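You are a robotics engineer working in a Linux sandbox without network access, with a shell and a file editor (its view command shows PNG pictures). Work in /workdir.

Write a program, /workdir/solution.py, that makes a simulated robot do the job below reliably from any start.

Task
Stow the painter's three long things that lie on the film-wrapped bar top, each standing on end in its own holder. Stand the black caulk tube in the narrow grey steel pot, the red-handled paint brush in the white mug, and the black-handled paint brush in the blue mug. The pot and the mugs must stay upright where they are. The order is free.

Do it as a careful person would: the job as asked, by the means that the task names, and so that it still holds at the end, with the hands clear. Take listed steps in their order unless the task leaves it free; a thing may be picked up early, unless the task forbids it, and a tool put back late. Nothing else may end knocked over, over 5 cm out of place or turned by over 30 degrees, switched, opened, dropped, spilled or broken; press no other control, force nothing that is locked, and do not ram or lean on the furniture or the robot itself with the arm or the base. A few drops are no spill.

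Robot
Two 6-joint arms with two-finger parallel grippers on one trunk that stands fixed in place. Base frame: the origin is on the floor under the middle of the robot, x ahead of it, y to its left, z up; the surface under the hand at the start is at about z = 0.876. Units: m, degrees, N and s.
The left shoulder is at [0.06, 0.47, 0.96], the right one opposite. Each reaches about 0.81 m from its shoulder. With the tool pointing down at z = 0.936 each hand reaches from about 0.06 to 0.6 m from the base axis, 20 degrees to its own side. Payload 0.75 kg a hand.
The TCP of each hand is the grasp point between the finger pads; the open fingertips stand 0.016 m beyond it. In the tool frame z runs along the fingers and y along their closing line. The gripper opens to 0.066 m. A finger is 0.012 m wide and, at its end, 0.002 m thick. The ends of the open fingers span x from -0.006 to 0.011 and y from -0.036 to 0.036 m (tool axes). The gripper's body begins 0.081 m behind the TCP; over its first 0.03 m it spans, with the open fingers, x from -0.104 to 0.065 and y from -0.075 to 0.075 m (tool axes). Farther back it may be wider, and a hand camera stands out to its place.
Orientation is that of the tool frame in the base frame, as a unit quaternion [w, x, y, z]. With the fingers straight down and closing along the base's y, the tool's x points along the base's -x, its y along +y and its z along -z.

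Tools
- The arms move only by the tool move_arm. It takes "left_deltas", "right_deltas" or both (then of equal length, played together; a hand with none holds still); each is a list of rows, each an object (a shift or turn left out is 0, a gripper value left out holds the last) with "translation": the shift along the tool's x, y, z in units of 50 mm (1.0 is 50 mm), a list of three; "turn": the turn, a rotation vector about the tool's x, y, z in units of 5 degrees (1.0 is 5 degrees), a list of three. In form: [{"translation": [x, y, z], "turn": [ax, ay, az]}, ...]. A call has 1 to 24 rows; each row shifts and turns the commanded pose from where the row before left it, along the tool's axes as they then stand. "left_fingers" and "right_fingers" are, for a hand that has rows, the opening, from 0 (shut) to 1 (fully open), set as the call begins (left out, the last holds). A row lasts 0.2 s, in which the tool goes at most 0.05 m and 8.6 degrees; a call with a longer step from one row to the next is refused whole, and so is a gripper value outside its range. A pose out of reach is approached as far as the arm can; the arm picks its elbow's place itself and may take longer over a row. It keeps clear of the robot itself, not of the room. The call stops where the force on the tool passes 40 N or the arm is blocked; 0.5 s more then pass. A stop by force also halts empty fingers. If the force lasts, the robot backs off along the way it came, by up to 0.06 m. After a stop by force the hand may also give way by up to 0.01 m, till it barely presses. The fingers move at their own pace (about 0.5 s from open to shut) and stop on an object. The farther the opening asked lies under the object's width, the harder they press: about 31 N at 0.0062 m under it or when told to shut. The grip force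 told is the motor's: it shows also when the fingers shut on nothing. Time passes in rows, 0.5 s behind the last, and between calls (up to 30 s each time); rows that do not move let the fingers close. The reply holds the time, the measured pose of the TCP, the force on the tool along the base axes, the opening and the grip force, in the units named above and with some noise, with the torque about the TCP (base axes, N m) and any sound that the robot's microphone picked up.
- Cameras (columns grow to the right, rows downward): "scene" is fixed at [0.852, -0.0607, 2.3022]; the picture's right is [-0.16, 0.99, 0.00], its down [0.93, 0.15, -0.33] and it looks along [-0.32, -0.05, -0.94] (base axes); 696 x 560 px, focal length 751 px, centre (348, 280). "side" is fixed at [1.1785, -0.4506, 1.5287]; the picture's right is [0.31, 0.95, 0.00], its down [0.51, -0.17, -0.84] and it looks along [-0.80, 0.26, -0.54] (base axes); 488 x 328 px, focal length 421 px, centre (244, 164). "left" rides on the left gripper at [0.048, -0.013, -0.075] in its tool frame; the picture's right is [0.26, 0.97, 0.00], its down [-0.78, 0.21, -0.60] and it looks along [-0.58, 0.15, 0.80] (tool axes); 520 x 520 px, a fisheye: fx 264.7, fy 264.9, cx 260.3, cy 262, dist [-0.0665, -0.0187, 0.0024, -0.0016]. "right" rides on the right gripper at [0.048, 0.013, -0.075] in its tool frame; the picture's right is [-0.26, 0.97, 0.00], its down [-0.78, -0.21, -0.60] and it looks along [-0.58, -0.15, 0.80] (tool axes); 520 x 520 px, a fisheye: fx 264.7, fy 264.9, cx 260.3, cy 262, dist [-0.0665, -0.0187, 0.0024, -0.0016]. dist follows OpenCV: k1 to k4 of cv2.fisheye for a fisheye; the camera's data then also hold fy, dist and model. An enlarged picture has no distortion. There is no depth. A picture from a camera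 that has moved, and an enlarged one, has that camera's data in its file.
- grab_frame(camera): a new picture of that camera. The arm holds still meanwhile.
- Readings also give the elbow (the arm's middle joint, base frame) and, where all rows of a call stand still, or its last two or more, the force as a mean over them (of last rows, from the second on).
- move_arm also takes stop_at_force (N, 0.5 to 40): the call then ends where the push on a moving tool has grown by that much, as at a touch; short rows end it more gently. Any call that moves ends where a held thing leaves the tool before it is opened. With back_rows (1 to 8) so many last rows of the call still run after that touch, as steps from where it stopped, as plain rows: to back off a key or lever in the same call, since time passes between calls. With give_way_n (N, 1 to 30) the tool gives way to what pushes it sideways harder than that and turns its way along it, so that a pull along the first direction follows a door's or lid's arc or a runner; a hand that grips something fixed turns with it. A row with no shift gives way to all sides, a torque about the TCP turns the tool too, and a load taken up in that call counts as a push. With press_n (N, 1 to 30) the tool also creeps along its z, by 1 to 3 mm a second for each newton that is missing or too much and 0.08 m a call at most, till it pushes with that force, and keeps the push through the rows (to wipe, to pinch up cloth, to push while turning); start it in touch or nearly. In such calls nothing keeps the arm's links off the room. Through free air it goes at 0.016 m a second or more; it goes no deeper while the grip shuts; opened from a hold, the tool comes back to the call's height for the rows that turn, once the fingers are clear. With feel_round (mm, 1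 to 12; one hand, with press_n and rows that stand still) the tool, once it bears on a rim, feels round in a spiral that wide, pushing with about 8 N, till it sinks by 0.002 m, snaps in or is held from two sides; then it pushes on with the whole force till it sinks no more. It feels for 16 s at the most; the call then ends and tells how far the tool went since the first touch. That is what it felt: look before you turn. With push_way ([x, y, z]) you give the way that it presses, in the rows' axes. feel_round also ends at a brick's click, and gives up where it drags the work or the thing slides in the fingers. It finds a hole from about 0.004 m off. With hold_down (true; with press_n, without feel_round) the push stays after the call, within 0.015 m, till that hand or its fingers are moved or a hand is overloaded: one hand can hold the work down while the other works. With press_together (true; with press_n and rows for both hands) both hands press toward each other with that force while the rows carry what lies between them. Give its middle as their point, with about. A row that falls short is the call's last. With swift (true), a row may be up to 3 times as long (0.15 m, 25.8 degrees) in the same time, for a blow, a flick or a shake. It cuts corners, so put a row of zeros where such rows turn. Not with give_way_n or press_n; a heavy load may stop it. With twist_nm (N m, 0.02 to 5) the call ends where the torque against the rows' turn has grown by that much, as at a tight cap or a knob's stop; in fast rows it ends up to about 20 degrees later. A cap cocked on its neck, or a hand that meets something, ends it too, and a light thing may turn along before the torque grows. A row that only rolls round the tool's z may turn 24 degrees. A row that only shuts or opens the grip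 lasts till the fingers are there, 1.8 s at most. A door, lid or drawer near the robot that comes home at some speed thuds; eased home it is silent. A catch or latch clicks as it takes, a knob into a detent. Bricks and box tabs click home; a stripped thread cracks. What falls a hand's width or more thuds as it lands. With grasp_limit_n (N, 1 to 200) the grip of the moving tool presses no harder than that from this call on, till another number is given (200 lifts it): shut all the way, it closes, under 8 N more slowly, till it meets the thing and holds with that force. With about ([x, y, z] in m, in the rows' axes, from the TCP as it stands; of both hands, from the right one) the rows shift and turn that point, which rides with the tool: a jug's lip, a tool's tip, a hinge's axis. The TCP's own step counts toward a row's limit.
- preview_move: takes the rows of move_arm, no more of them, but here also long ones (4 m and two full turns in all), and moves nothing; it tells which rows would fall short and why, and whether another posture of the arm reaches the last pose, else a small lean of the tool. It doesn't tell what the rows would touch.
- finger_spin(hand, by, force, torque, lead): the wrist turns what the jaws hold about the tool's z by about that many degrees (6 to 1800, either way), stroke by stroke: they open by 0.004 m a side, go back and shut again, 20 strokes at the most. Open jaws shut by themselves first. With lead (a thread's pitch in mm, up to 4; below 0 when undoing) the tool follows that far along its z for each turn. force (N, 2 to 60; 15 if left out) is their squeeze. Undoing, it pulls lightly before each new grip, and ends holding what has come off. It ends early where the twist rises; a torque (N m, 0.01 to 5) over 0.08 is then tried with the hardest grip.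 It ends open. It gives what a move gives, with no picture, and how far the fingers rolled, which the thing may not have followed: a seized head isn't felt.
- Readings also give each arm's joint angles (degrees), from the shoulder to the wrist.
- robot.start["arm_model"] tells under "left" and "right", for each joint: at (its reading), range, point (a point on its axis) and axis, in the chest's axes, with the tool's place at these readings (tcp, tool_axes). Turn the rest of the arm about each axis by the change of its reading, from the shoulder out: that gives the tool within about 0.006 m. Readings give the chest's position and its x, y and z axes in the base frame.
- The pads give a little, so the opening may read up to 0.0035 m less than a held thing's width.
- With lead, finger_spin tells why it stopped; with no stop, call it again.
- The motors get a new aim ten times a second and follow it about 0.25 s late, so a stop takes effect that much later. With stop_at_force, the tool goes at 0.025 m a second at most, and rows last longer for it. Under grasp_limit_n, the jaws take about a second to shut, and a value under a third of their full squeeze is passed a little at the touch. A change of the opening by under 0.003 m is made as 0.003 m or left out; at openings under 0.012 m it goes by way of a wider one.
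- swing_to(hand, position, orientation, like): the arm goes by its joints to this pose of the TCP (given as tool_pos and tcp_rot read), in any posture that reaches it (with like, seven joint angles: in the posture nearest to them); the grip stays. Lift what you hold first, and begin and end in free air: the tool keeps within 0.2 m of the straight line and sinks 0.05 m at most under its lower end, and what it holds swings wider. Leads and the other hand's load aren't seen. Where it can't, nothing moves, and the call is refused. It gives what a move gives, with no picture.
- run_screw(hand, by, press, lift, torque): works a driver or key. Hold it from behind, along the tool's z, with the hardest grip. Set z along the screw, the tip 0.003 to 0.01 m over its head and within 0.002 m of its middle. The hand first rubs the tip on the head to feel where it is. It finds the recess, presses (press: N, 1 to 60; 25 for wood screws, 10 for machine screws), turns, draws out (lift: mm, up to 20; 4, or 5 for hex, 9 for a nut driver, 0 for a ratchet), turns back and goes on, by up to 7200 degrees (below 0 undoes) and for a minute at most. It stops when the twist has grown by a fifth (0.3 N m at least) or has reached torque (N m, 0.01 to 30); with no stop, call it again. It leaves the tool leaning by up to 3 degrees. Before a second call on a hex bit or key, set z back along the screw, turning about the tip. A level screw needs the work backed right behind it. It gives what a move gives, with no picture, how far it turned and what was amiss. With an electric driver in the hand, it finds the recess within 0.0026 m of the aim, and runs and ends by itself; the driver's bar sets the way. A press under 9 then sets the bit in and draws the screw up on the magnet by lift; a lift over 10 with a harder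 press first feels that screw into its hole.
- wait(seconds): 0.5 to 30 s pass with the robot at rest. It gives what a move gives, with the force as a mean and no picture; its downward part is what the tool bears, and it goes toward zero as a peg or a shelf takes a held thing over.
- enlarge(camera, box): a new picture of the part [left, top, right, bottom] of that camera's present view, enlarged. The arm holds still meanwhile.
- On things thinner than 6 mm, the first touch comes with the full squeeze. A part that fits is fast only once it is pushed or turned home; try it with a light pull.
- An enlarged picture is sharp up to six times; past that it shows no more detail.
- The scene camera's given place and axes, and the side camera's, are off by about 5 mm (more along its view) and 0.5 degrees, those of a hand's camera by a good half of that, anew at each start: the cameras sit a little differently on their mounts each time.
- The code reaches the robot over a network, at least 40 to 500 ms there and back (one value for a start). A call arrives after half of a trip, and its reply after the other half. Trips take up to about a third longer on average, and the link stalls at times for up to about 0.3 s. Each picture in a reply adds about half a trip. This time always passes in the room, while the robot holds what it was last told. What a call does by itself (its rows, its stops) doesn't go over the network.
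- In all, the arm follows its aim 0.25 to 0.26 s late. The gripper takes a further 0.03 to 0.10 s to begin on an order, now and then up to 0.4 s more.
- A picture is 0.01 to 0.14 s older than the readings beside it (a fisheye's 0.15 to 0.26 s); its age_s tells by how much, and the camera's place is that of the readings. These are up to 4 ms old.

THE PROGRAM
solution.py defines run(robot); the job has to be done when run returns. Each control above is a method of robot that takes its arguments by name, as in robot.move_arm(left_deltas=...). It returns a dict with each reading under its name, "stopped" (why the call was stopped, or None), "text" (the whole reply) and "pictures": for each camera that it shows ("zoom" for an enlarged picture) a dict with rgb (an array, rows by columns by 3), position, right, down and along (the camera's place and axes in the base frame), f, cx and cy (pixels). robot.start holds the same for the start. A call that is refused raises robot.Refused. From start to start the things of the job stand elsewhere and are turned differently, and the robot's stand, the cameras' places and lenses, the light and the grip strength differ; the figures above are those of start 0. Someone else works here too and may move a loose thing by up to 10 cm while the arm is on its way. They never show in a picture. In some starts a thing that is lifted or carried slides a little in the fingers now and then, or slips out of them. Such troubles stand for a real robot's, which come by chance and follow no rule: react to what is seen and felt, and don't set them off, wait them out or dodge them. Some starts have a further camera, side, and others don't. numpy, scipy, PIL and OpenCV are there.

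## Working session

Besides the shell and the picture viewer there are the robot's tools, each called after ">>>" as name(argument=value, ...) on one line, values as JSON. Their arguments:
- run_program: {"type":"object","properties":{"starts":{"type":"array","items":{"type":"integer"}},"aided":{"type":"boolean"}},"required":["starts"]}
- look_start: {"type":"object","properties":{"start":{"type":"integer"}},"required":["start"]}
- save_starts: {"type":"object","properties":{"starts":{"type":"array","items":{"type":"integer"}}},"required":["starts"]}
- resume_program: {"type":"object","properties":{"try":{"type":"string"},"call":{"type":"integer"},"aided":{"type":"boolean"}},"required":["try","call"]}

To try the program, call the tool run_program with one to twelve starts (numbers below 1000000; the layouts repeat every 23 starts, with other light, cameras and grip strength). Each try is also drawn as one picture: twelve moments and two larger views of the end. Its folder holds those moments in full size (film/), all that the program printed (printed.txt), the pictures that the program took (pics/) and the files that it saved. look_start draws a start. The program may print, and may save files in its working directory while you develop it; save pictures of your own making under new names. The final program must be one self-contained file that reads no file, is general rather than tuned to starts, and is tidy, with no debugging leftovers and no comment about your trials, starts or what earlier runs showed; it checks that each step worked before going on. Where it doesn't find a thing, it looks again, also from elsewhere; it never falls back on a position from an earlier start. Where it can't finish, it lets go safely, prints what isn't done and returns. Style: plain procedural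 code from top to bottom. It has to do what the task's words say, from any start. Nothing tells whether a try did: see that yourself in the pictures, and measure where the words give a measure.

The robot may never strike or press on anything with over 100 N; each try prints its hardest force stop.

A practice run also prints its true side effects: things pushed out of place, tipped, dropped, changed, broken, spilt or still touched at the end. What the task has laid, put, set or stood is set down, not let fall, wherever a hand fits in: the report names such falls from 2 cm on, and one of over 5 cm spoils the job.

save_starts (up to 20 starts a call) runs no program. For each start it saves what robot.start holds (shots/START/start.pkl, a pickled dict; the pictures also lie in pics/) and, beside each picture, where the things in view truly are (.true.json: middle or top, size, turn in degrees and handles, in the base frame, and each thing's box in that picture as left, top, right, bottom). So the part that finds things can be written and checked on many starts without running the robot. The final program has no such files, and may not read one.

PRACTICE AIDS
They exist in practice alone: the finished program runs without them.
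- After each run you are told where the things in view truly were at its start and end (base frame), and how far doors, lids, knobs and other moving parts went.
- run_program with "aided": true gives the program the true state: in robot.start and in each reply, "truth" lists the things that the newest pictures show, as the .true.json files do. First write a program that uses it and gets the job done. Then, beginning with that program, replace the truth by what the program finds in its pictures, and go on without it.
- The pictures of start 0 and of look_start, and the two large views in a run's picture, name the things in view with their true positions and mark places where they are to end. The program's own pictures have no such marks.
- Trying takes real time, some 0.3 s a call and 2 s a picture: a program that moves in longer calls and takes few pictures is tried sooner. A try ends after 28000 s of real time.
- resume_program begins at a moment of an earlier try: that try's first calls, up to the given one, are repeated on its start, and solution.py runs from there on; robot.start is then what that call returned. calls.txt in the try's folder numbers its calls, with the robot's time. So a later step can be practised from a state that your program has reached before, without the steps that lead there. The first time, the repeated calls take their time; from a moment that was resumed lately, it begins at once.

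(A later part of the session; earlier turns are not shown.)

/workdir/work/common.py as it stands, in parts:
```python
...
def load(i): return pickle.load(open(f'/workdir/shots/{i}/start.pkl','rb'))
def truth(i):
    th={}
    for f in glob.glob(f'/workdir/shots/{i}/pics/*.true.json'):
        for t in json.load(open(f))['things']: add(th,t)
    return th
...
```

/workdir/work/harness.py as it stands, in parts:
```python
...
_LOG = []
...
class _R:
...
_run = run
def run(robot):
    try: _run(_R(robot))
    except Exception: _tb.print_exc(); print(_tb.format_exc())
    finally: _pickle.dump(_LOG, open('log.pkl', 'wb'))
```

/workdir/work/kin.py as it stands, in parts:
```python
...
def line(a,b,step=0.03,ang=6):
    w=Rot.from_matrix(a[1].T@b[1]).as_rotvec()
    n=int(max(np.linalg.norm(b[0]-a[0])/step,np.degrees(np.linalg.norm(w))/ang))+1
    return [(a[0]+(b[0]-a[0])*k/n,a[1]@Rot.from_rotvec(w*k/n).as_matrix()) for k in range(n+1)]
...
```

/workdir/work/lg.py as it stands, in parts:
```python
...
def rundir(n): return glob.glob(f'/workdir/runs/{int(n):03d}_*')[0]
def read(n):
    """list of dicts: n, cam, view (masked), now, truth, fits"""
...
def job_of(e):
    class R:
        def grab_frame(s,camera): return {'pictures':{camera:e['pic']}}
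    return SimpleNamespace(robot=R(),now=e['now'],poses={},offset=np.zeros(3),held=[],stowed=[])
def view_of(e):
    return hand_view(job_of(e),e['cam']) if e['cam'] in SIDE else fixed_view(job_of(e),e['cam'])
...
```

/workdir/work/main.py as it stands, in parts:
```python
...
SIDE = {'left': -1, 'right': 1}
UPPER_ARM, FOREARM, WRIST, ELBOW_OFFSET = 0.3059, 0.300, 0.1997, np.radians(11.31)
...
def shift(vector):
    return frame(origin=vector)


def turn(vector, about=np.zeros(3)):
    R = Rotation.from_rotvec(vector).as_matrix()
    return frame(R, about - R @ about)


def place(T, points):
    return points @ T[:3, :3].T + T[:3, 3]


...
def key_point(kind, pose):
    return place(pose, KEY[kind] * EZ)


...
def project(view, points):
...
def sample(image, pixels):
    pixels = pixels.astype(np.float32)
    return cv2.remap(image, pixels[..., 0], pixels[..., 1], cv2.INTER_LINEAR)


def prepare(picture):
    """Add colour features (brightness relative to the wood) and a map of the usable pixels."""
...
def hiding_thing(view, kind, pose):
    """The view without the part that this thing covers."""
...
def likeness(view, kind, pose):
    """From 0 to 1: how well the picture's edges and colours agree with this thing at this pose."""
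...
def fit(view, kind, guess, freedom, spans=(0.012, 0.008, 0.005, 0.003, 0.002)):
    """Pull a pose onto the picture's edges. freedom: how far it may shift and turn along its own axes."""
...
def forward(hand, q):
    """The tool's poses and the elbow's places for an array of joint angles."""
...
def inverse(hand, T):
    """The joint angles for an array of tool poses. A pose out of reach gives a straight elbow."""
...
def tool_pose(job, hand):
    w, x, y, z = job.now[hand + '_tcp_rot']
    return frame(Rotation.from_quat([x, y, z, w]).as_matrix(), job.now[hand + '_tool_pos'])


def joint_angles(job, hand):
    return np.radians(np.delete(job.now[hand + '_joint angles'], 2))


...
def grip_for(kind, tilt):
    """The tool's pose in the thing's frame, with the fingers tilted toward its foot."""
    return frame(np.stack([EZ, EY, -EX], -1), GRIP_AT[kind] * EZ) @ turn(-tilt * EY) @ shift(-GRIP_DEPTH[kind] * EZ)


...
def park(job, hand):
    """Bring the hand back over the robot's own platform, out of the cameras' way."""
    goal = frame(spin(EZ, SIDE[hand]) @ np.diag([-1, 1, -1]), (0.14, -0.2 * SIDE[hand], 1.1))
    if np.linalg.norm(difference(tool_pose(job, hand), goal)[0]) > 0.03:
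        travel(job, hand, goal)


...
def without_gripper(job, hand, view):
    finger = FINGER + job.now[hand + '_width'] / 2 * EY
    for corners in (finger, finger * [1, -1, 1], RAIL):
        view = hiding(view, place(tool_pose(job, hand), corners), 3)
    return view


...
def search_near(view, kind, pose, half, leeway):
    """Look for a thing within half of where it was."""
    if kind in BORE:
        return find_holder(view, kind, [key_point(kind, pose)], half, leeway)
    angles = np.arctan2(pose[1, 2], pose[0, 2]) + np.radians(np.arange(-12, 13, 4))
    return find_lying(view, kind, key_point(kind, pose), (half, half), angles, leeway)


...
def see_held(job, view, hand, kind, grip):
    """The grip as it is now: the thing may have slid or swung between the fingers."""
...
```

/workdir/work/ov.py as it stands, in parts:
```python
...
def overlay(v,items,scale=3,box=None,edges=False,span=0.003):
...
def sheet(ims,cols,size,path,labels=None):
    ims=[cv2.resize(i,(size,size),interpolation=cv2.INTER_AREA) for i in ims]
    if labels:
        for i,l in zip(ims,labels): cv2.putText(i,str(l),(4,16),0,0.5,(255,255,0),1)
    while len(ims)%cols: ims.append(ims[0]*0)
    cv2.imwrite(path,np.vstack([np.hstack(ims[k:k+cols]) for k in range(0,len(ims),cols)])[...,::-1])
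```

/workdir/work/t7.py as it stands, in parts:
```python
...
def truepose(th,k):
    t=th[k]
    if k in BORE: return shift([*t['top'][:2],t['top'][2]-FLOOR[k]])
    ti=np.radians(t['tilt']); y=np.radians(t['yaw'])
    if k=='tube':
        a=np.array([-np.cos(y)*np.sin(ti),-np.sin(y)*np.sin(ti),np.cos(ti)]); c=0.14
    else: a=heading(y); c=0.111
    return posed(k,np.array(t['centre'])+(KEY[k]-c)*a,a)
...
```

```bash
cd /workdir/work; cat > fr.py <<'E'
import pickle,sys
from lg import *
def jac(h,q):
    T0=forward(h,q)[0]; J=[]
    for e in np.eye(6):
        T=forward(h,q+1e-5*e)[0]
        J.append(np.r_[T[:3,3]-T0[:3,3],Rotation.from_matrix(T[:3,:3]@T0[:3,:3].T).as_rotvec()]/1e-5)
    return np.array(J).T
if __name__=='__main__':
  np.set_printoptions(linewidth=200,suppress=True)
  for n in sys.argv[1:]:
    L=pickle.load(open(rundir(n)+'/log.pkl','rb')); last={}
    for e in L:
        if e[0]=='call' and e[2] in('move_arm','wait'):
            r=e[4]; h='left' if 'left_deltas' in e[3] else 'right'
            q=np.radians(np.delete(r[h+'_joint angles'],2))
            tau=jac(h,q).T@np.r_[r[h+'_force'],r[h+'_ft_torque']]
            print(f'{e[1]:3d}',h[0],np.degrees(q).round(0).astype(int),'dq',np.degrees(q-last.get(h,q)).round(1),'tau',tau.round(2),'|F| %.0f'%np.linalg.norm(r[h+'_force']),'STOP' if r['stopped'] else '')
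            last[h]=q
E
python3 fr.py 6 7; python3 -c "
import pickle; L=pickle.load(open('/workdir/runs/007_start1/log.pkl','rb')); print([e for e in L if e[0]=='call'][-1][4]['text'])"; cat > zv.py <<'E'
from lg import *
E=read(sys.argv[1]); want=[int(a) for a in sys.argv[4:]]
E=[e for e in E if not want or e['n'] in want]
sheet([e['pic']['rgb'] for e in E],int(sys.argv[2]),int(sys.argv[3]),'a.png',[e['n'] for e in E])
E
python3 zv.py 7 3 600 1 5 9 2 6 10
```

```text
  1 l [ 74 -14  98   0  96  16] dq [0. 0. 0. 0. 0. 0.] tau [ 0.05  0.18 -3.66  0.14 -2.8  -0.01] |F| 13 
  2 r [ 74 -14  98   0  97  17] dq [0. 0. 0. 0. 0. 0.] tau [-0.27 -0.5  -4.55 -0.28 -2.13  0.06] |F| 16 
  4 r [ 22  23  70  19  81 -70] dq [-52.   36.4 -27.2  19.3 -15.9 -87.1] tau [ 1.13  2.23  6.21 -0.63  4.25  0.02] |F| 21 
  7 r [ 23  24  76  15  74 -71] dq [ 1.2  1.4  5.4 -3.9 -6.8 -0.5] tau [-0.34 -2.87 -2.87  0.43 -0.66  0.09] |F| 8 
  8 r [ 23  24  78  14  73 -71] dq [ 0.1  0.   2.3 -0.7 -1.1  0. ] tau [-0.61 -2.44 -3.79  0.35 -1.55  0.03] |F| 11 
  9 r [ 23  24  78  14  74 -71] dq [ 0.   0.   0.   0.   0.7 -0.1] tau [ 0.89  2.6   4.76 -0.22  2.26  0.05] |F| 14 
 11 r [ 23  25  80  15  69 -73] dq [ 0.   0.9  1.7  0.6 -4.4 -1.8] tau [ 0.19 -3.03 -3.09  0.39 -0.73 -0.03] |F| 8 
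 12 r [ 23  25  82  15  68 -73] dq [-0.1  0.3  1.8  0.3 -1.3  0. ] tau [-0.   -3.41 -3.14  0.38 -0.58  0.03] |F| 9 
 14 r [ 23  27  84  15  64 -73] dq [ 0.   2.   2.1  0.3 -3.7 -0.7] tau [ 0.28 -3.17 -3.21  0.4  -0.73 -0.08] |F| 9 
 15 r [ 23  27  84  16  64 -74] dq [ 0.   0.1  0.1  0.1 -0.2 -0.1] tau [-0.4  -2.94 -1.99 -0.1  -0.22 -0.07] |F| 6 
 16 r [ 23  25  83  14  70 -71] dq [ 0.5 -2.2 -0.7 -1.1  6.2  2.5] tau [-0.08  6.32  4.49 -0.69  0.27  0.02] |F| 14 
 19 r [ 26  27  61 -74  78 -92] dq [  2.6   1.6 -21.8 -88.9   8.2 -20.9] tau [-3.25  1.41  4.1   1.89  4.18  0.05] |F| 21 
 20 r [ 26  29  61 -76  78 -92] dq [-0.4  2.6 -0.6 -1.3 -0.7 -0.3] tau [-4.6   1.32  5.15  2.4   5.27  0.08] |F| 29 
  3 r [ 24  21  77 -77  75 -86] dq [0. 0. 0. 0. 0. 0.] tau [ 4.85  5.   -1.68 -0.16 -4.5   0.03] |F| 25 
  4 r [ 24  18  78 -78  74 -86] dq [ 0.  -2.5  1.3 -0.3 -0.6  0.3] tau [ 4.72  4.67 -1.73 -0.25 -4.28  0.05] |F| 24 
  7 r [  26   42   35  -75   81 -103] dq [  2.3  23.8 -43.2   3.1   6.4 -17.3] tau [-7.12  1.76  4.33  1.17  7.17 -0.  ] |F| 38 
  8 r [  27   46   32  -74   82 -104] dq [ 0.1  3.3 -3.3  0.7  1.2 -1.1] tau [-6.83  1.73  3.92  0.92  7.   -0.01] |F| 38 
 11 r [  25   44   39  -73   80 -101] dq [-1.4 -1.6  7.6  0.6 -2.   2.9] tau [-5.74  2.46  4.91  1.54  6.52 -0.01] |F| 35 STOP
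time_s: 46.0
left_tool_pos: [0.1396, 0.2011, 1.0988]
left_tcp_rot: [0.002, 0.478, 0.878, 0.001]
left_force: [-1.1, 1.7, -2.5]
left_ft_torque: [-0.21, -0.1, 0.04]
left_width: 0.066
left_grasp_force: 0.0
left_joint angles: [73.7, -14.6, 0.0, 98.2, -0.2, 96.4, 16.5]
left_elbow: [0.0549, 0.4871, 1.265]
right_tool_pos: [0.6739, -0.3896, 1.1167]
right_tcp_rot: [0.277, 0.717, -0.342, 0.541]
right_force: [-30.0, -13.7, -13.1]
right_ft_torque: [-0.18, -0.21, 0.25]
right_width: 0.0434
right_grasp_force: 22.2
right_joint angles: [25.2, 44.0, 0.0, 39.4, -73.3, 80.1, -101.3]
right_elbow: [0.2871, -0.3629, 1.134]
right joints allow a turn about the tool's z of: [270.0, -70.0]
chest position: [0.0001, 0.0002, 0.9599]
chest axes: [[1.0, -0.0001, -0.0002], [0.0001, 1.0, 0.0], [0.0002, 0.0, 1.0]]
stops so far: 1, the hardest at 40 N
stopped in row 3 (right hand): the force on the tool passed its limit at 40 N (the readings are from after the stop); the commanded pose is now the measured one
```

View /workdir/work/a.png

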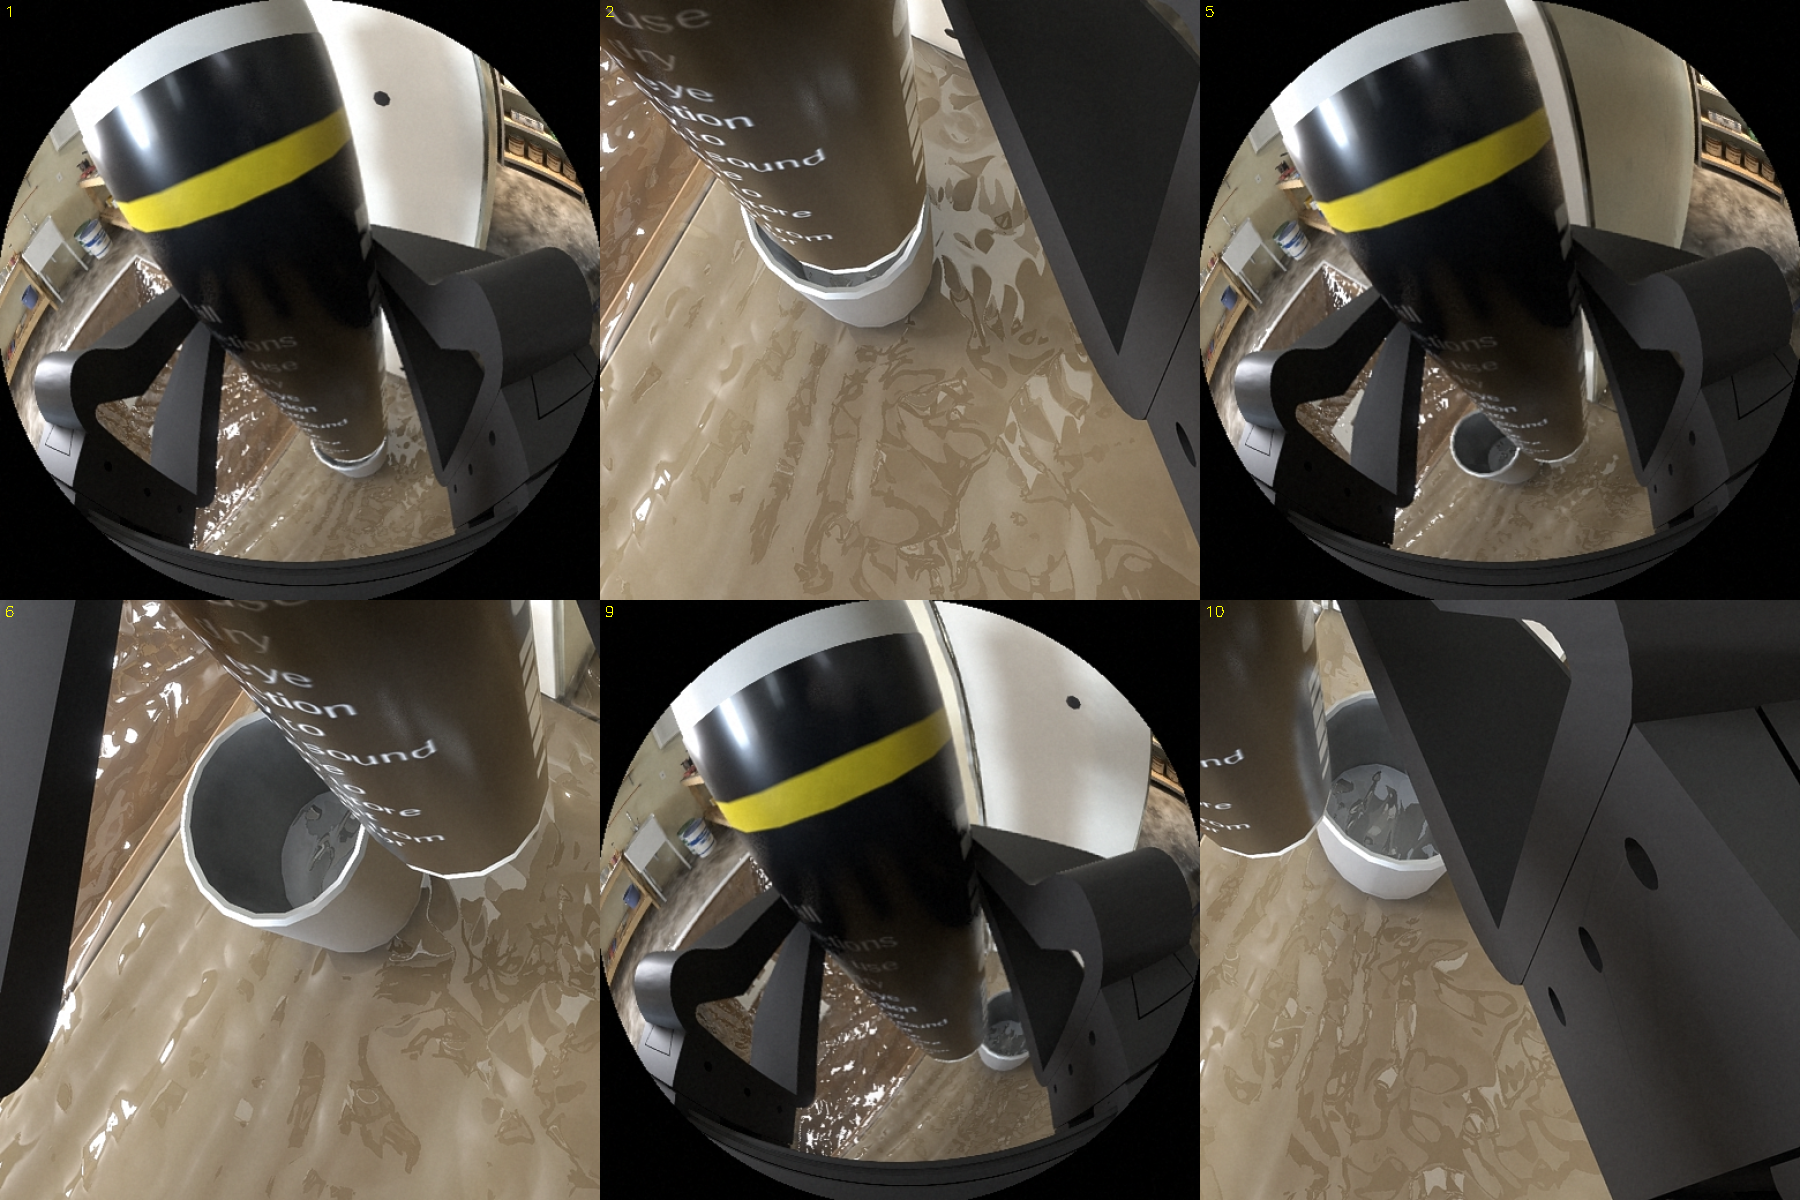

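```bash
cd /workdir/work; cat > fr.py <<'E'
import pickle,sys
from lg import *
def jac(h,q):
    def w(q):
        T=forward(h,q)[0]; return T[:3,3]-WRIST*T[:3,2]
    return np.array([(w(q+1e-5*e)-w(q))/1e-5 for e in np.eye(6)[:3]]).T
if __name__=='__main__':
  np.set_printoptions(linewidth=200,suppress=True)
  for n in sys.argv[1:]:
    L=pickle.load(open(rundir(n)+'/log.pkl','rb')); last={}
    for e in L:
        if e[0]=='call' and e[2] in('move_arm','wait'):
            r=e[4]; h='left' if 'left_deltas' in e[3] else 'right'
            q=np.radians(np.delete(r[h+'_joint angles'],2))
            tau=jac(h,q).T@np.array(r[h+'_force'])
            print(f'{e[1]:3d}',h[0],np.degrees(q).round(0).astype(int),'dq',np.degrees(q-last.get(h,q)).round(1),'tau',tau.round(2),'|F| %.0f'%np.linalg.norm(r[h+'_force']),'STOP' if r['stopped'] else '')
            last[h]=q
E
python3 fr.py 6 7
```

```text
  1 l [ 74 -14  98   0  96  16] dq [0. 0. 0. 0. 0. 0.] tau [ 0.03  2.98 -0.86] |F| 13 
  2 r [ 74 -14  98   0  97  17] dq [0. 0. 0. 0. 0. 0.] tau [-0.23  1.63 -2.42] |F| 16 
  4 r [ 22  23  70  19  81 -70] dq [-52.   36.4 -27.2  19.3 -15.9 -87.1] tau [-0.16 -1.84  2.14] |F| 21 
  7 r [ 23  24  76  15  74 -71] dq [ 1.2  1.4  5.4 -3.9 -6.8 -0.5] tau [-0.13 -2.22 -2.22] |F| 8 
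  8 r [ 23  24  78  14  73 -71] dq [ 0.1  0.   2.3 -0.7 -1.1  0. ] tau [-0.24 -0.92 -2.27] |F| 11 
  9 r [ 23  24  78  14  74 -71] dq [ 0.   0.   0.   0.   0.7 -0.1] tau [0.41 0.38 2.54] |F| 14 
 11 r [ 23  25  80  15  69 -73] dq [ 0.   0.9  1.7  0.6 -4.4 -1.8] tau [ 0.3  -2.28 -2.34] |F| 8 
 12 r [ 23  25  82  15  68 -73] dq [-0.1  0.3  1.8  0.3 -1.3  0. ] tau [ 0.14 -2.81 -2.54] |F| 9 
 14 r [ 23  27  84  15  64 -73] dq [ 0.   2.   2.1  0.3 -3.7 -0.7] tau [ 0.36 -2.39 -2.43] |F| 9 
 15 r [ 23  27  84  16  64 -74] dq [ 0.   0.1  0.1  0.1 -0.2 -0.1] tau [-0.42 -2.72 -1.77] |F| 6 
 16 r [ 23  25  83  14  70 -71] dq [ 0.5 -2.2 -0.7 -1.1  6.2  2.5] tau [-0.11  5.98  4.16] |F| 14 
 19 r [ 26  27  61 -74  78 -92] dq [  2.6   1.6 -21.8 -88.9   8.2 -20.9] tau [ 0.62 -0.03  2.65] |F| 21 
 20 r [ 26  29  61 -76  78 -92] dq [-0.4  2.6 -0.6 -1.3 -0.7 -0.3] tau [ 0.4  -0.41  3.42] |F| 29 
  3 r [ 24  21  77 -77  75 -86] dq [0. 0. 0. 0. 0. 0.] tau [ 0.49  6.05 -0.63] |F| 25 
  4 r [ 24  18  78 -78  74 -86] dq [ 0.  -2.5  1.3 -0.3 -0.6  0.3] tau [ 0.56  5.7  -0.7 ] |F| 24 
  7 r [  26   42   35  -75   81 -103] dq [  2.3  23.8 -43.2   3.1   6.4 -17.3] tau [-0.67 -0.32  2.24] |F| 38 
  8 r [  27   46   32  -74   82 -104] dq [ 0.1  3.3 -3.3  0.7  1.2 -1.1] tau [-0.5  -0.35  1.85] |F| 38 
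 11 r [  25   44   39  -73   80 -101] dq [-1.4 -1.6  7.6  0.6 -2.   2.9] tau [0.21 0.32 2.77] |F| 35 STOP
```

```bash
cd /workdir/work; cat > lag.py <<'E'
import pickle,sys
from lg import *
from common import load
from fr import jac
np.set_printoptions(linewidth=200,suppress=True)
def go(runs,start):
    now=load(start); job=SimpleNamespace(now=now); aim={h:tool_pose(job,h) for h in SIDE}; last={h:joint_angles(job,h) for h in SIDE}
    for n,upto in runs:
      for e in pickle.load(open(rundir(n)+'/log.pkl','rb')):
        if e[0]=='call' and e[2]=='move_arm' and e[1]<=upto:
            h='left' if 'left_deltas' in e[3] else 'right'; job.now=e[4]
            for r in e[3][h+'_deltas']:
                aim[h]=aim[h]@shift(np.array(r['translation'])*0.05)@turn(np.radians(r.get('turn',[0,0,0]))*5)
            if e[4]['stopped']: aim[h]=tool_pose(job,h)
            q=joint_angles(job,h); qc=inverse(h,aim[h]); qm=inverse(h,tool_pose(job,h))
            tau=jac(h,q).T@np.array(e[4][h+'_force'])
            print(f'{e[1]:3d}',h[0],'dq',np.degrees(q-last[h]).round(1),'lag',np.degrees(qc-q).round(2),'tau',tau.round(1),((aim[h]-tool_pose(job,h))[:3,3]*1000).round(0))
            last[h]=q
if __name__=='__main__': go([(6,20),(7,99)],1)
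E
python3 lag.py
```

```text
  1 l dq [ 13.2 -30.6  34.8  -0.2  -4.8 -43.6] lag [ 0.05 -0.4  -0.02  0.21  0.29 -0.16] tau [ 0.   3.  -0.9] [-1.  1.  3.]
  2 r dq [ 13.3 -30.   33.8  -0.6  -4.2 -43.5] lag [-0.1  -0.76  0.54  0.54 -0.27 -0.49] tau [-0.2  1.6 -2.4] [-2. -2.  1.]
  4 r dq [-52.   36.4 -27.2  19.3 -15.9 -87.1] lag [ 0.27  0.62 -1.06 -0.42 -0.06  0.6 ] tau [-0.2 -1.8  2.1] [4. 3. 0.]
  7 r dq [ 1.2  1.4  5.4 -3.9 -6.8 -0.5] lag [ 0.26  0.22  0.8  -0.9  -0.59  0.48] tau [-0.1 -2.2 -2.2] [-1. -1. -7.]
  8 r dq [ 0.1  0.   2.3 -0.7 -1.1  0. ] lag [ 0.13 -0.18  0.34 -0.61  0.02  0.17] tau [-0.2 -0.9 -2.3] [-1. -1. -1.]
  9 r dq [ 0.   0.   0.   0.   0.7 -0.1] lag [ 0.07 -0.55 -0.16 -0.43 -0.07 -0.  ] tau [0.4 0.4 2.5] [ 2. -0.  5.]
 11 r dq [ 0.   0.9  1.7  0.6 -4.4 -1.8] lag [ 0.04  0.06  0.95 -0.47 -0.74  0.24] tau [ 0.3 -2.3 -2.3] [-1. -2. -6.]
 12 r dq [-0.1  0.3  1.8  0.3 -1.3  0. ] lag [ 0.13  0.34  0.35 -0.66 -0.21  0.37] tau [ 0.1 -2.8 -2.5] [-0. -2. -6.]
 14 r dq [ 0.   2.   2.1  0.3 -3.7 -0.7] lag [ 0.13  0.31  0.65 -0.78 -0.46  0.53] tau [ 0.4 -2.4 -2.4] [-1. -2. -6.]
 15 r dq [ 0.   0.1  0.1  0.1 -0.2 -0.1] lag [ 0.13  0.21  0.55 -0.88 -0.26  0.63] tau [-0.4 -2.7 -1.8] [-2. -2. -6.]
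 16 r dq [ 0.5 -2.2 -0.7 -1.1  6.2  2.5] lag [ 0.3  -2.66 -0.53 -0.55  0.02  0.63] tau [-0.1  6.   4.2] [ 3.  2. 24.]
 19 r dq [  2.6   1.6 -21.8 -88.9   8.2 -20.9] lag [ 0.03 -0.23 -0.67 -1.99 -0.08 -0.14] tau [ 0.6 -0.   2.7] [ 1. -0. 12.]
 20 r dq [-0.4  2.6 -0.6 -1.3 -0.7 -0.3] lag [ 0.06 -0.34 -0.26 -2.17  0.04  0.06] tau [ 0.4 -0.4  3.4] [ 0. -1. 12.]
  3 r dq [-1.3 -8.4 16.4 -1.6 -2.5  6.1] lag [-0.02 -2.72  0.6  -2.12 -0.09  0.22] tau [ 0.5  6.  -0.6] [-6. -4. 27.]
  4 r dq [ 0.  -2.5  1.3 -0.3 -0.6  0.3] lag [ 0.   -2.51  0.13 -1.75  0.18 -0.07] tau [ 0.6  5.7 -0.7] [-7. -4. 27.]
  7 r dq [  2.3  23.8 -43.2   3.1   6.4 -17.3] lag [ 0.24  0.03 -1.44 -1.2   0.45 -0.49] tau [-0.7 -0.3  2.2] [-2. -0. 12.]
  8 r dq [ 0.1  3.3 -3.3  0.7  1.2 -1.1] lag [ 0.2  -0.31 -0.64 -1.34  0.16 -0.16] tau [-0.5 -0.3  1.9] [-2.  0. 11.]
 11 r dq [-1.4 -1.6  7.6  0.6 -2.   2.9] lag [-0.02 -0.19  0.28 -0.   -0.07  0.08] tau [0.2 0.3 2.8] [0. 0. 0.]
```

```bash
cd /workdir/work; cat > t12.py <<'E'
from lg import *
E={e['n']:e for e in read(7)}
np.set_printoptions(suppress=True,precision=4)
ims=[]
grip=grip_for('tube',np.radians(13)); pot=shift([0.63,-0.401,0.876])
for a,b in ((5,6),(9,10),(1,2)):
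    job=job_of(E[a]); v=view_of(E[a]); z=without_gripper(job,'right',prepare(E[b]['pic']))
    grip=see_held(job,v,'right','tube',grip); t=job.poses['tube']; print('wide',likeness(v,'tube',t),grip[:3,3],t[:3,3],t[:3,2])
    sc,t=fit(z,'tube',t,np.array((0.001,0.001,0.001,0.02,0.02,0)),(0.004,0.002,0.001)); print('zoom',sc,t[:3,3],t[:3,2])
    sc,p=search_near(hiding_thing(v,'tube',t),'pot',pot,0.05,0.012); print(' pot wide',sc,key_point('pot',p),p[:3,2])
    z2=hiding_thing(z,'tube',t)
    sc,p2=search_near(z2,'pot',pot,0.03,0.012); print(' pot zoom',sc,key_point('pot',p2),p2[:3,2])
    sc,p2=fit(z2,'pot',p2,np.array((0.01,0.01,0.01,0.05,0.05,0)),(0.003,0.002,0.001,0.001)); print(' pot zoom',sc,key_point('pot',p2),p2[:3,2])
    print([ (t['name'],t.get('centre'),t.get('tilt'),t['yaw']) for t in E[b]['truth'] if 'centre' in t])
    ims+=[overlay(v,[('tube',t,(255,0,255)),('pot',p)],2),overlay(z2,[('tube',t,(255,0,255)),('pot',p2)],2)]
sheet(ims[0::2]+ims[1::2],3,660,'a.png')
E
python3 t12.py
```

```text
wide 0.6240381115175502 [-0.0042  0.0015  0.1303] [ 0.5871 -0.431   1.0128] [ 0.0189 -0.0195  0.9996]
zoom 0.4350419982600425 [ 0.5865 -0.431   1.0129] [ 0.0186 -0.0155  0.9997]
 pot wide 0.8140758187825745 [ 0.6361 -0.4001  0.9765] [-0.0004  0.0012  1.    ]
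 pot zoom 0.8024292140389967 [ 0.6348 -0.4006  0.9773] [0.0042 0.0078 1.    ]
 pot zoom 0.8032353090264784 [ 0.6348 -0.4006  0.9774] [0.0047 0.0081 1.    ]
[('latex caulk tube', [0.588, -0.437, 1.145], 2, -53.0), ('sash brush', [0.442, 0.15, 0.895], 0, 180.0), ('paint brush', [0.439, 0.07, 0.895], 0, -180.0), ('stirrer pot', [0.63, -0.401, 0.926], 0, -83.0), ('mug', [0.508, 0.307, 0.923], 0, 0.0)]
wide 0.6157167630649099 [-0.0043  0.002   0.1304] [ 0.6671 -0.3691  1.0153] [ 0.0183 -0.0273  0.9995]
zoom 0.34646166716543386 [ 0.6665 -0.3692  1.0153] [ 0.0206 -0.0272  0.9994]
 pot wide 0.44814777734467043 [ 0.6332 -0.3999  0.9776] [ 0.0011 -0.0036  1.    ]
 pot zoom 0.5791580655713214 [ 0.6329 -0.4006  0.9748] [-0.0038 -0.0005  1.    ]
 pot zoom 0.5776873592871192 [ 0.6329 -0.4006  0.9745] [-0.0034 -0.0004  1.    ]
[('latex caulk tube', [0.668, -0.376, 1.147], 2, -53.0), ('sash brush', [0.442, 0.15, 0.895], 0, 180.0), ('paint brush', [0.439, 0.07, 0.895], 0, -180.0), ('stirrer pot', [0.63, -0.401, 0.926], 0, -83.0), ('mug', [0.508, 0.307, 0.923], 0, 0.0)]Traceback (most recent call last):
  File "/workdir/work/t12.py", line 7, in <module>
    job=job_of(E[a]); v=view_of(E[a]); z=without_gripper(job,'right',prepare(E[b]['pic']))
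                        ~~~~~~~^^^^^^
  File "/workdir/work/lg.py", line 20, in view_of
    return hand_view(job_of(e),e['cam']) if e['cam'] in SIDE else fixed_view(job_of(e),e['cam'])
           ~~~~~~~~~^^^^^^^^^^^^^^^^^^^^
  File "/workdir/work/main.py", line 678, in hand_view
    return without_gripper(job, hand, grab(job, hand))
  File "/workdir/work/main.py", line 670, in without_gripper
    finger = FINGER + job.now[hand + '_width'] / 2 * EY
                      ~~~~~~~^^^^^^^^^^^^^^^^^
KeyError: 'right_width'
```

View /workdir/work/a.png

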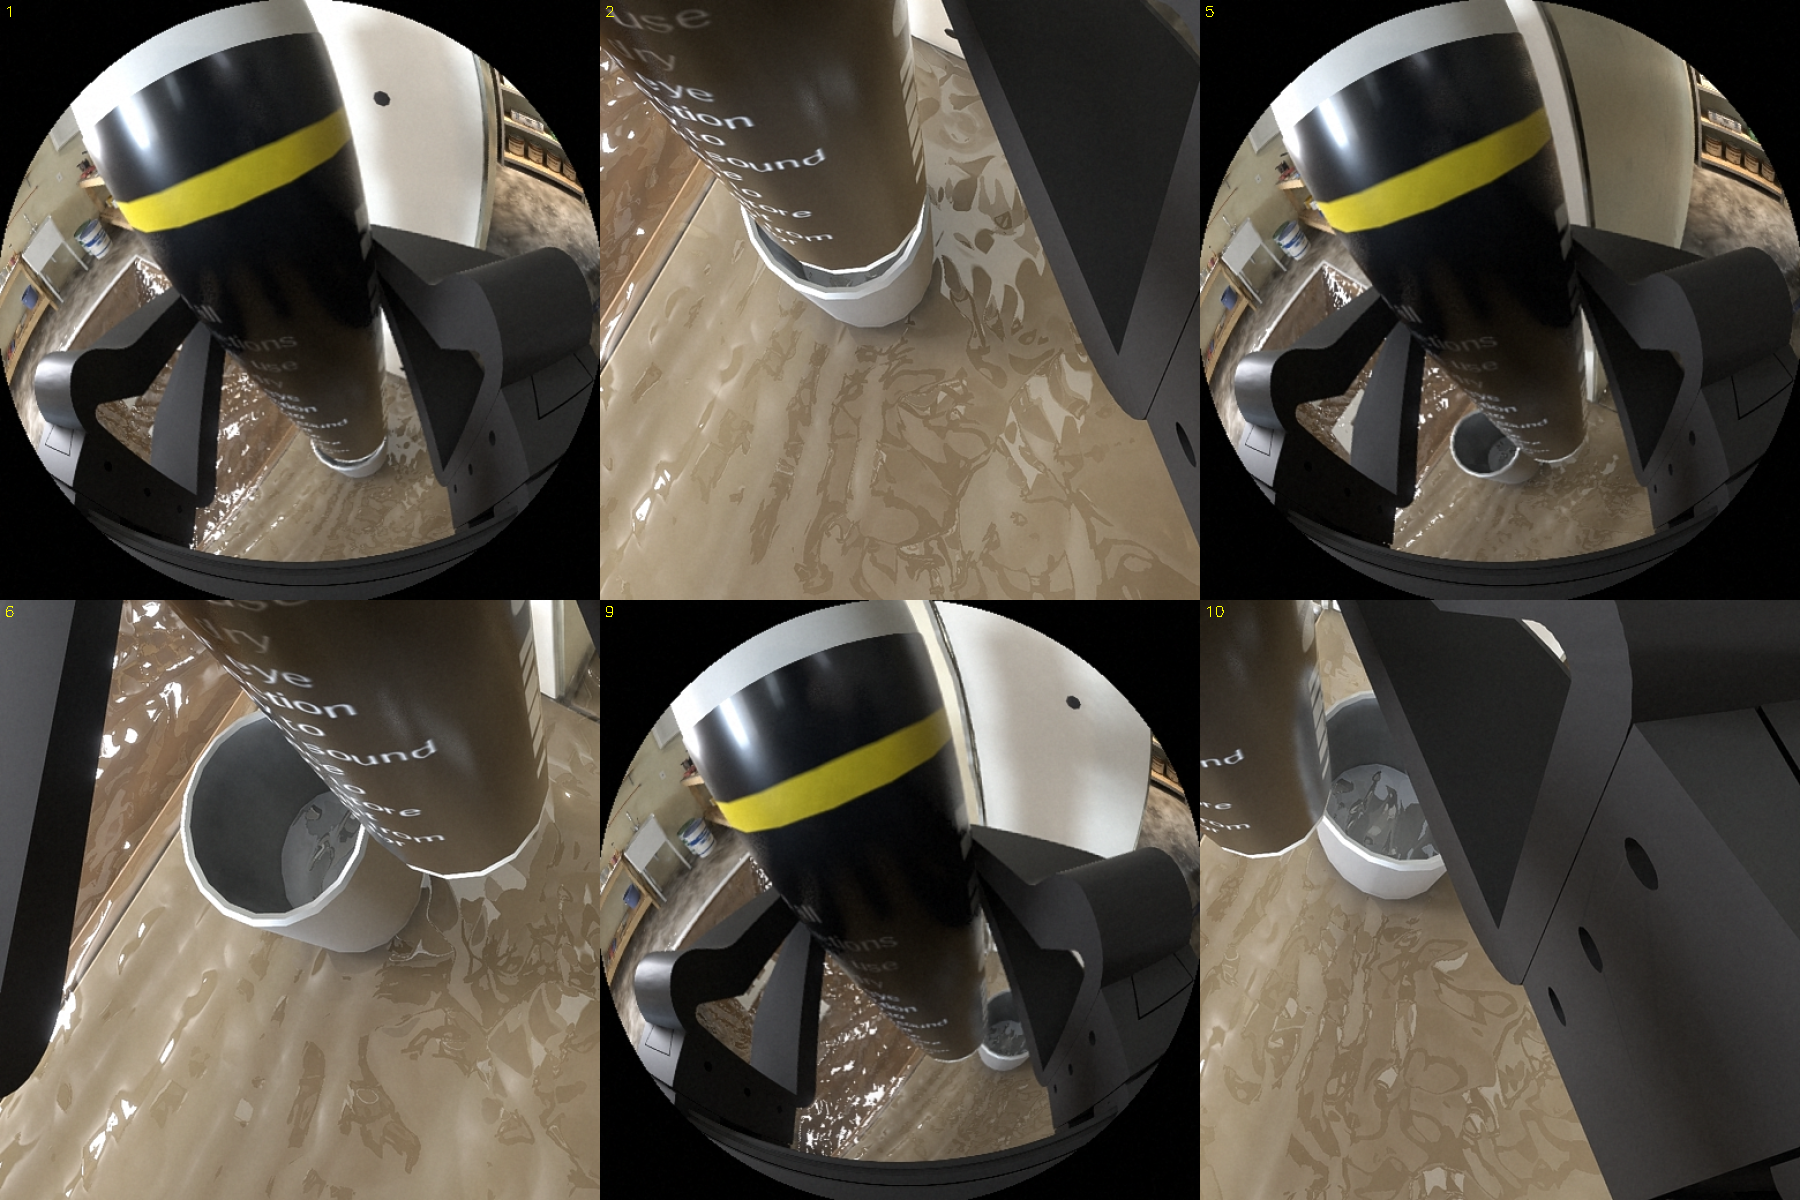

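```bash
cd /workdir/work; python3 - <<'E'
s=open('harness.py').read()
s=s.replace("    try: _run(_R(robot))\n    except Exception: _tb.print_exc(); print(_tb.format_exc())","    _LOG.append(('call', 0, 'start', {}, {k: v for k, v in robot.start.items() if k != 'pictures'}, {}))\n    try: _run(_R(robot))\n    except Exception: print(_tb.format_exc())")
open('harness.py','w').write(s)
E
sed -i "s/^np.set_print/E[1]['now']=read(6)[-1]['now']\nnp.set_print/" t12.py; python3 t12.py | tail -6
```

```text
wide 0.6275686047971345 [-0.0047  0.0021  0.1301] [ 0.6263 -0.3989  1.0139] [ 0.0225 -0.0267  0.9994]
zoom 0.38129167806829967 [ 0.6258 -0.3997  1.014 ] [ 0.0257 -0.0194  0.9995]
 pot wide 0.5653872488149002 [ 0.6344 -0.4     0.9775] [0.0046 0.0109 0.9999]
 pot zoom 0.6833467655614089 [ 0.6337 -0.4009  0.9789] [-0.0812 -0.      0.9967]
 pot zoom 0.6762278362791166 [ 0.6336 -0.4009  0.9795] [-0.0965 -0.0005  0.9953]
[('latex caulk tube', [0.627, -0.406, 1.147], 3, -53.0), ('sash brush', [0.442, 0.15, 0.895], 0, 180.0), ('paint brush', [0.439, 0.07, 0.895], 0, -180.0), ('stirrer pot', [0.63, -0.401, 0.926], 0, -83.0), ('mug', [0.508, 0.307, 0.923], 0, 0.0)]
```

View /workdir/work/a.png

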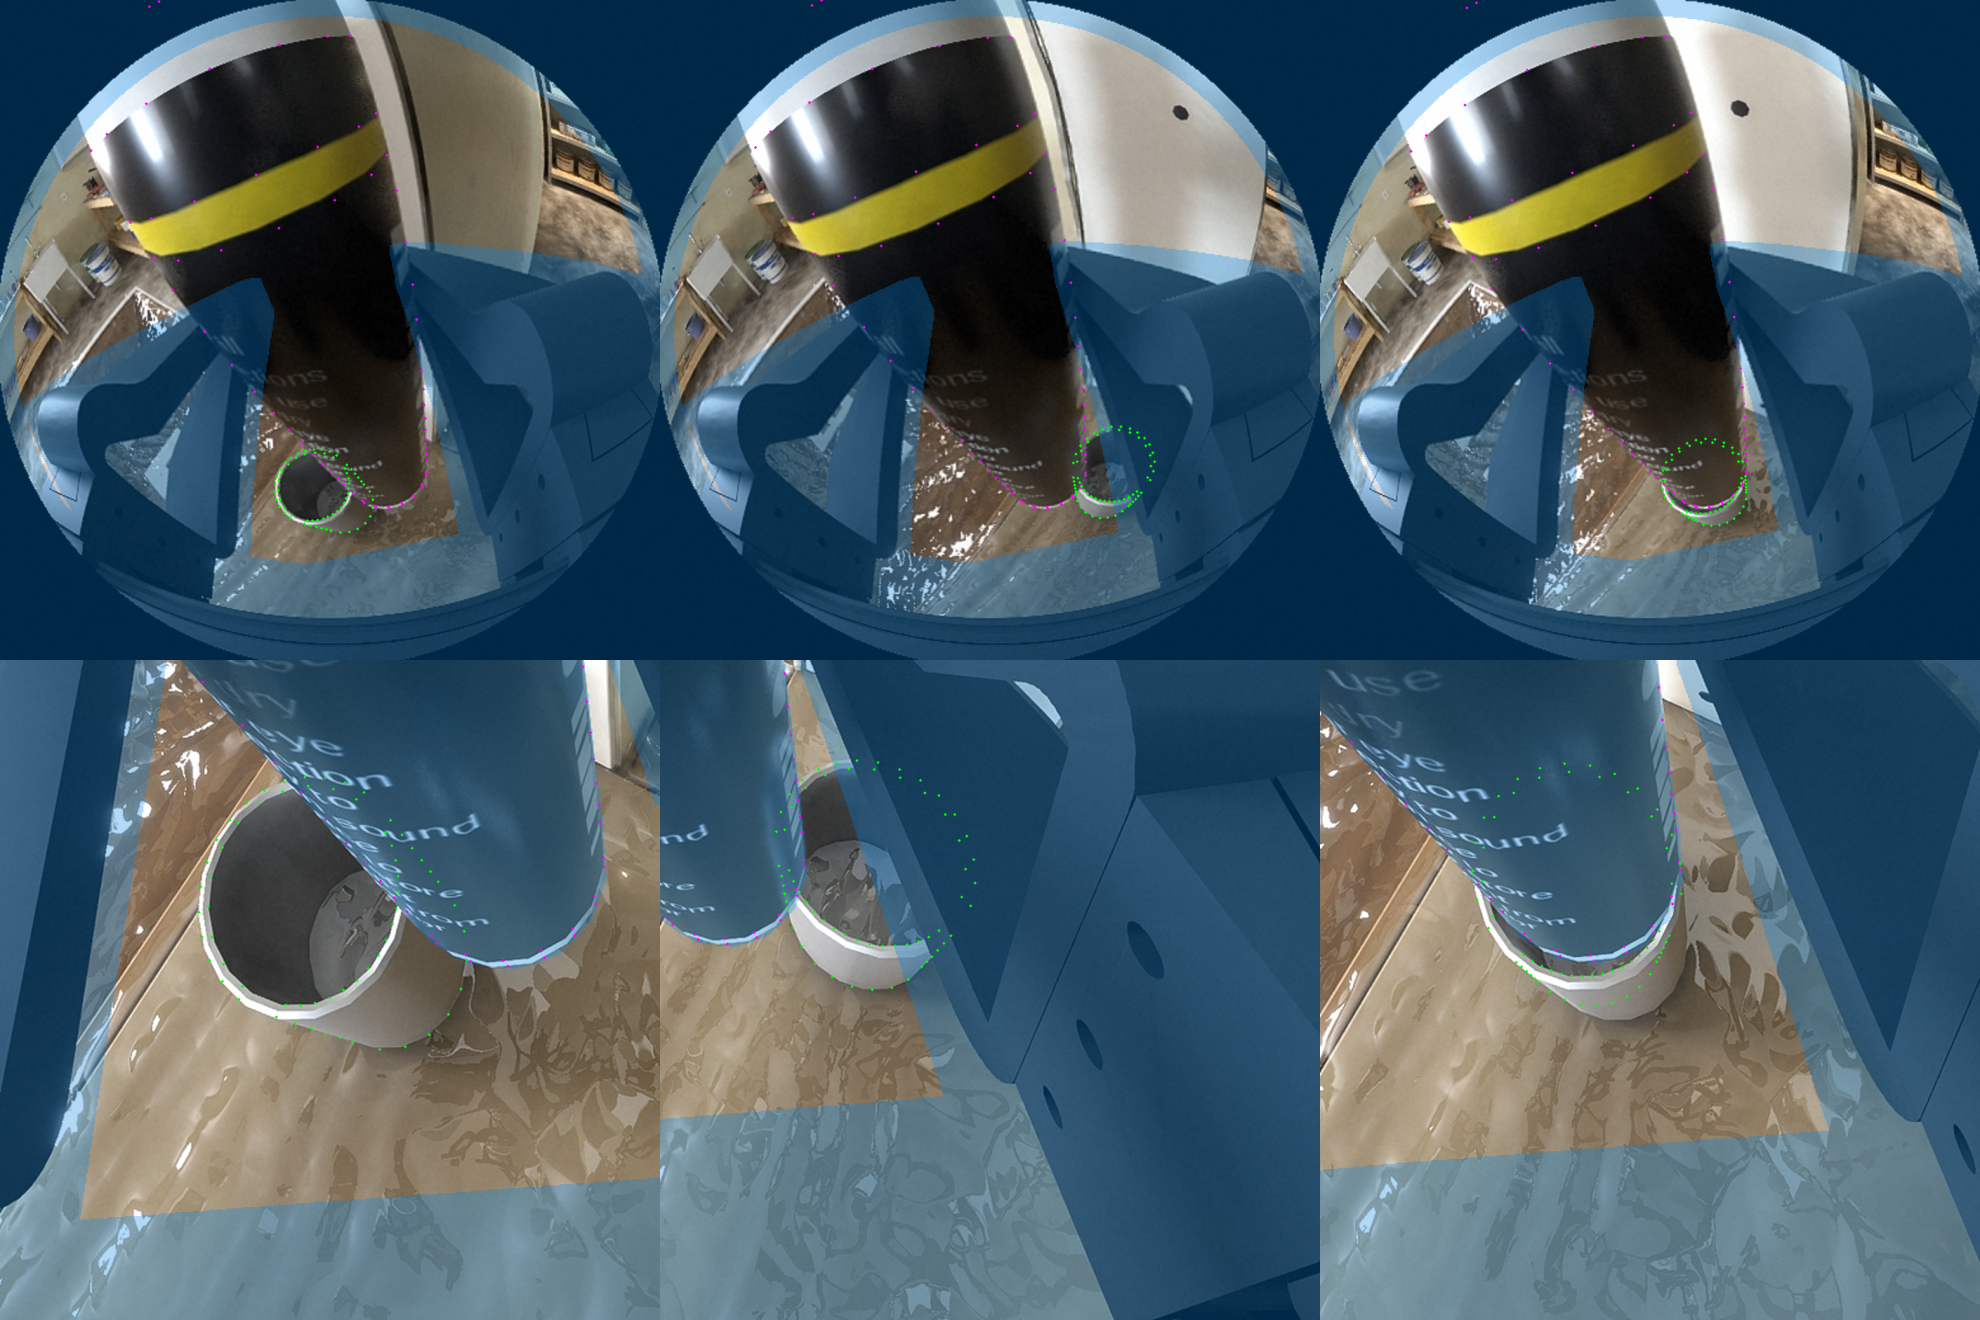

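```bash
cd /workdir/work; cat > test2.py <<'E'
def run(robot):
    job = SimpleNamespace(robot=robot, now=robot.start, poses={}, offset=np.zeros(3), held=[], stowed=[])
    for hand in SIDE: park(job, hand)
    for cam in ('scene','side'):
        v=robot.start['pictures'][cam]; H,W=v['rgb'].shape[:2]
        for p,r in (([0.49,-0.241,0.903],0.17),([0.442,0.15,0.895],0.135),([0.439,0.07,0.895],0.135)):
            p=np.array(p); h=r*v['f']/np.linalg.norm(p-v['position']); c=project(v,p)
            robot.enlarge(camera=cam,box=np.r_[c-h,c+h].clip(0,[W,H,W,H]).astype(int).tolist())
E
cat main.py test2.py harness.py > ../solution.py
```

```text
(no output)
```

>>> run_program(starts=[2], aided=true)

```text
start 2: the program ran to its end; ended at 8 s after 8 calls; force stops 0; side effects: none; picture: runs/008_start2/film.png
truly, at the start (base frame, m): latex caulk tube middle [0.49, -0.241, 0.903], turned 90.0 degrees; stick pot top [0.666, -0.391, 0.88], turned 124.0 degrees; sash brush middle [0.442, 0.15, 0.895], turned 180.0 degrees; mug top [0.49, 0.307, 0.883], turned 0.0 degrees; paint brush middle [0.439, 0.07, 0.895], turned -180.0 degrees; mug top [0.6, 0.06, 0.892], turned 0.0 degrees; mug middle [0.508, 0.307, 0.923], turned 0.0 degrees; mug middle [0.617, 0.06, 0.933], turned 0.0 degrees
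truly, at the end (base frame, m): latex caulk tube middle [0.49, -0.241, 0.903], turned 90.0 degrees; stick pot top [0.666, -0.391, 0.88], turned 124.0 degrees; sash brush middle [0.442, 0.15, 0.895], turned 180.0 degrees; mug top [0.49, 0.307, 0.883], turned 0.0 degrees; paint brush middle [0.439, 0.07, 0.895], turned -180.0 degrees; mug top [0.6, 0.06, 0.892], turned 0.0 degrees; mug middle [0.508, 0.307, 0.923], turned 0.0 degrees
  #1 t3 left rows 12 {} pos [141.4,198.5,1097.1] F [5.,-12.,7.] w 0.0659  
  #2 t7 right rows 12 {} pos [140.9,-199.6,1099.7] F [3.,7.,4.] w 0.0659
```

```bash
cd /workdir/work; cat > t13.py <<'E'
from lg import *
from common import truth
from t7 import truepose
E=read(8); th=truth(2)
rows=[]
for e,k,x in ((E[0],'tube',0.0232),(E[0],'tube',0),(E[1],'red',0.007),(E[2],'black',0.007)):
    v=prepare(e['pic']); sc,p=search_near(v,k,truepose(th,k),0.03,0.002)
    sc,p=fit(v,k,p,np.array((0.001,0.005,0.005,0.01,0.005,0.01)),(0.003,0.002,0.001))
    print(k,sc,p[:3,2],v['position'])
    res=0.00016; S,Y=np.meshgrid(np.arange(-0.01,0.29,res),np.arange(-0.03,0.03,res))
    X=np.full(S.shape,x)
    if k=='tube' and x>0: X=np.sqrt(np.maximum(x*x-Y*Y,0))
    im=sample(v['rgb'],project(v,place(p,np.stack([X,Y,S],-1))))
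    for s in range(0,290,5):
        u=int((s/1000+0.01)/res); cv2.line(im,(u,170),(u,205 if s%10==0 else 190),(0,255,0),1)
        if s%20==0: cv2.putText(im,str(s),(u-12,222),0,0.45,(0,255,255),1)
    for y in range(-25,26,5):
        w=int((y/1000+0.03)/res)
        for u in range(60,1800,125): cv2.line(im,(u,w),(u+8,w),(255,0,255),1)
    rows.append(im)
cv2.imwrite('a.png',np.vstack(rows)[...,::-1])
E
python3 t13.py
```

```text
tube 0.5250222857051817 [-0.01460248 -0.99989036  0.00245483] [ 0.4878 -0.1101  1.9566]
tube 0.5250222857051817 [-0.01460248 -0.99989036  0.00245483] [ 0.4878 -0.1101  1.9566]
red 0.7644584544435341 [-0.99995581  0.00620264  0.00706397] [ 0.4878 -0.1101  1.9566]
black 0.4646434630395889 [-0.99945762  0.01522904 -0.02919837] [ 0.4878 -0.1101  1.9566]
```

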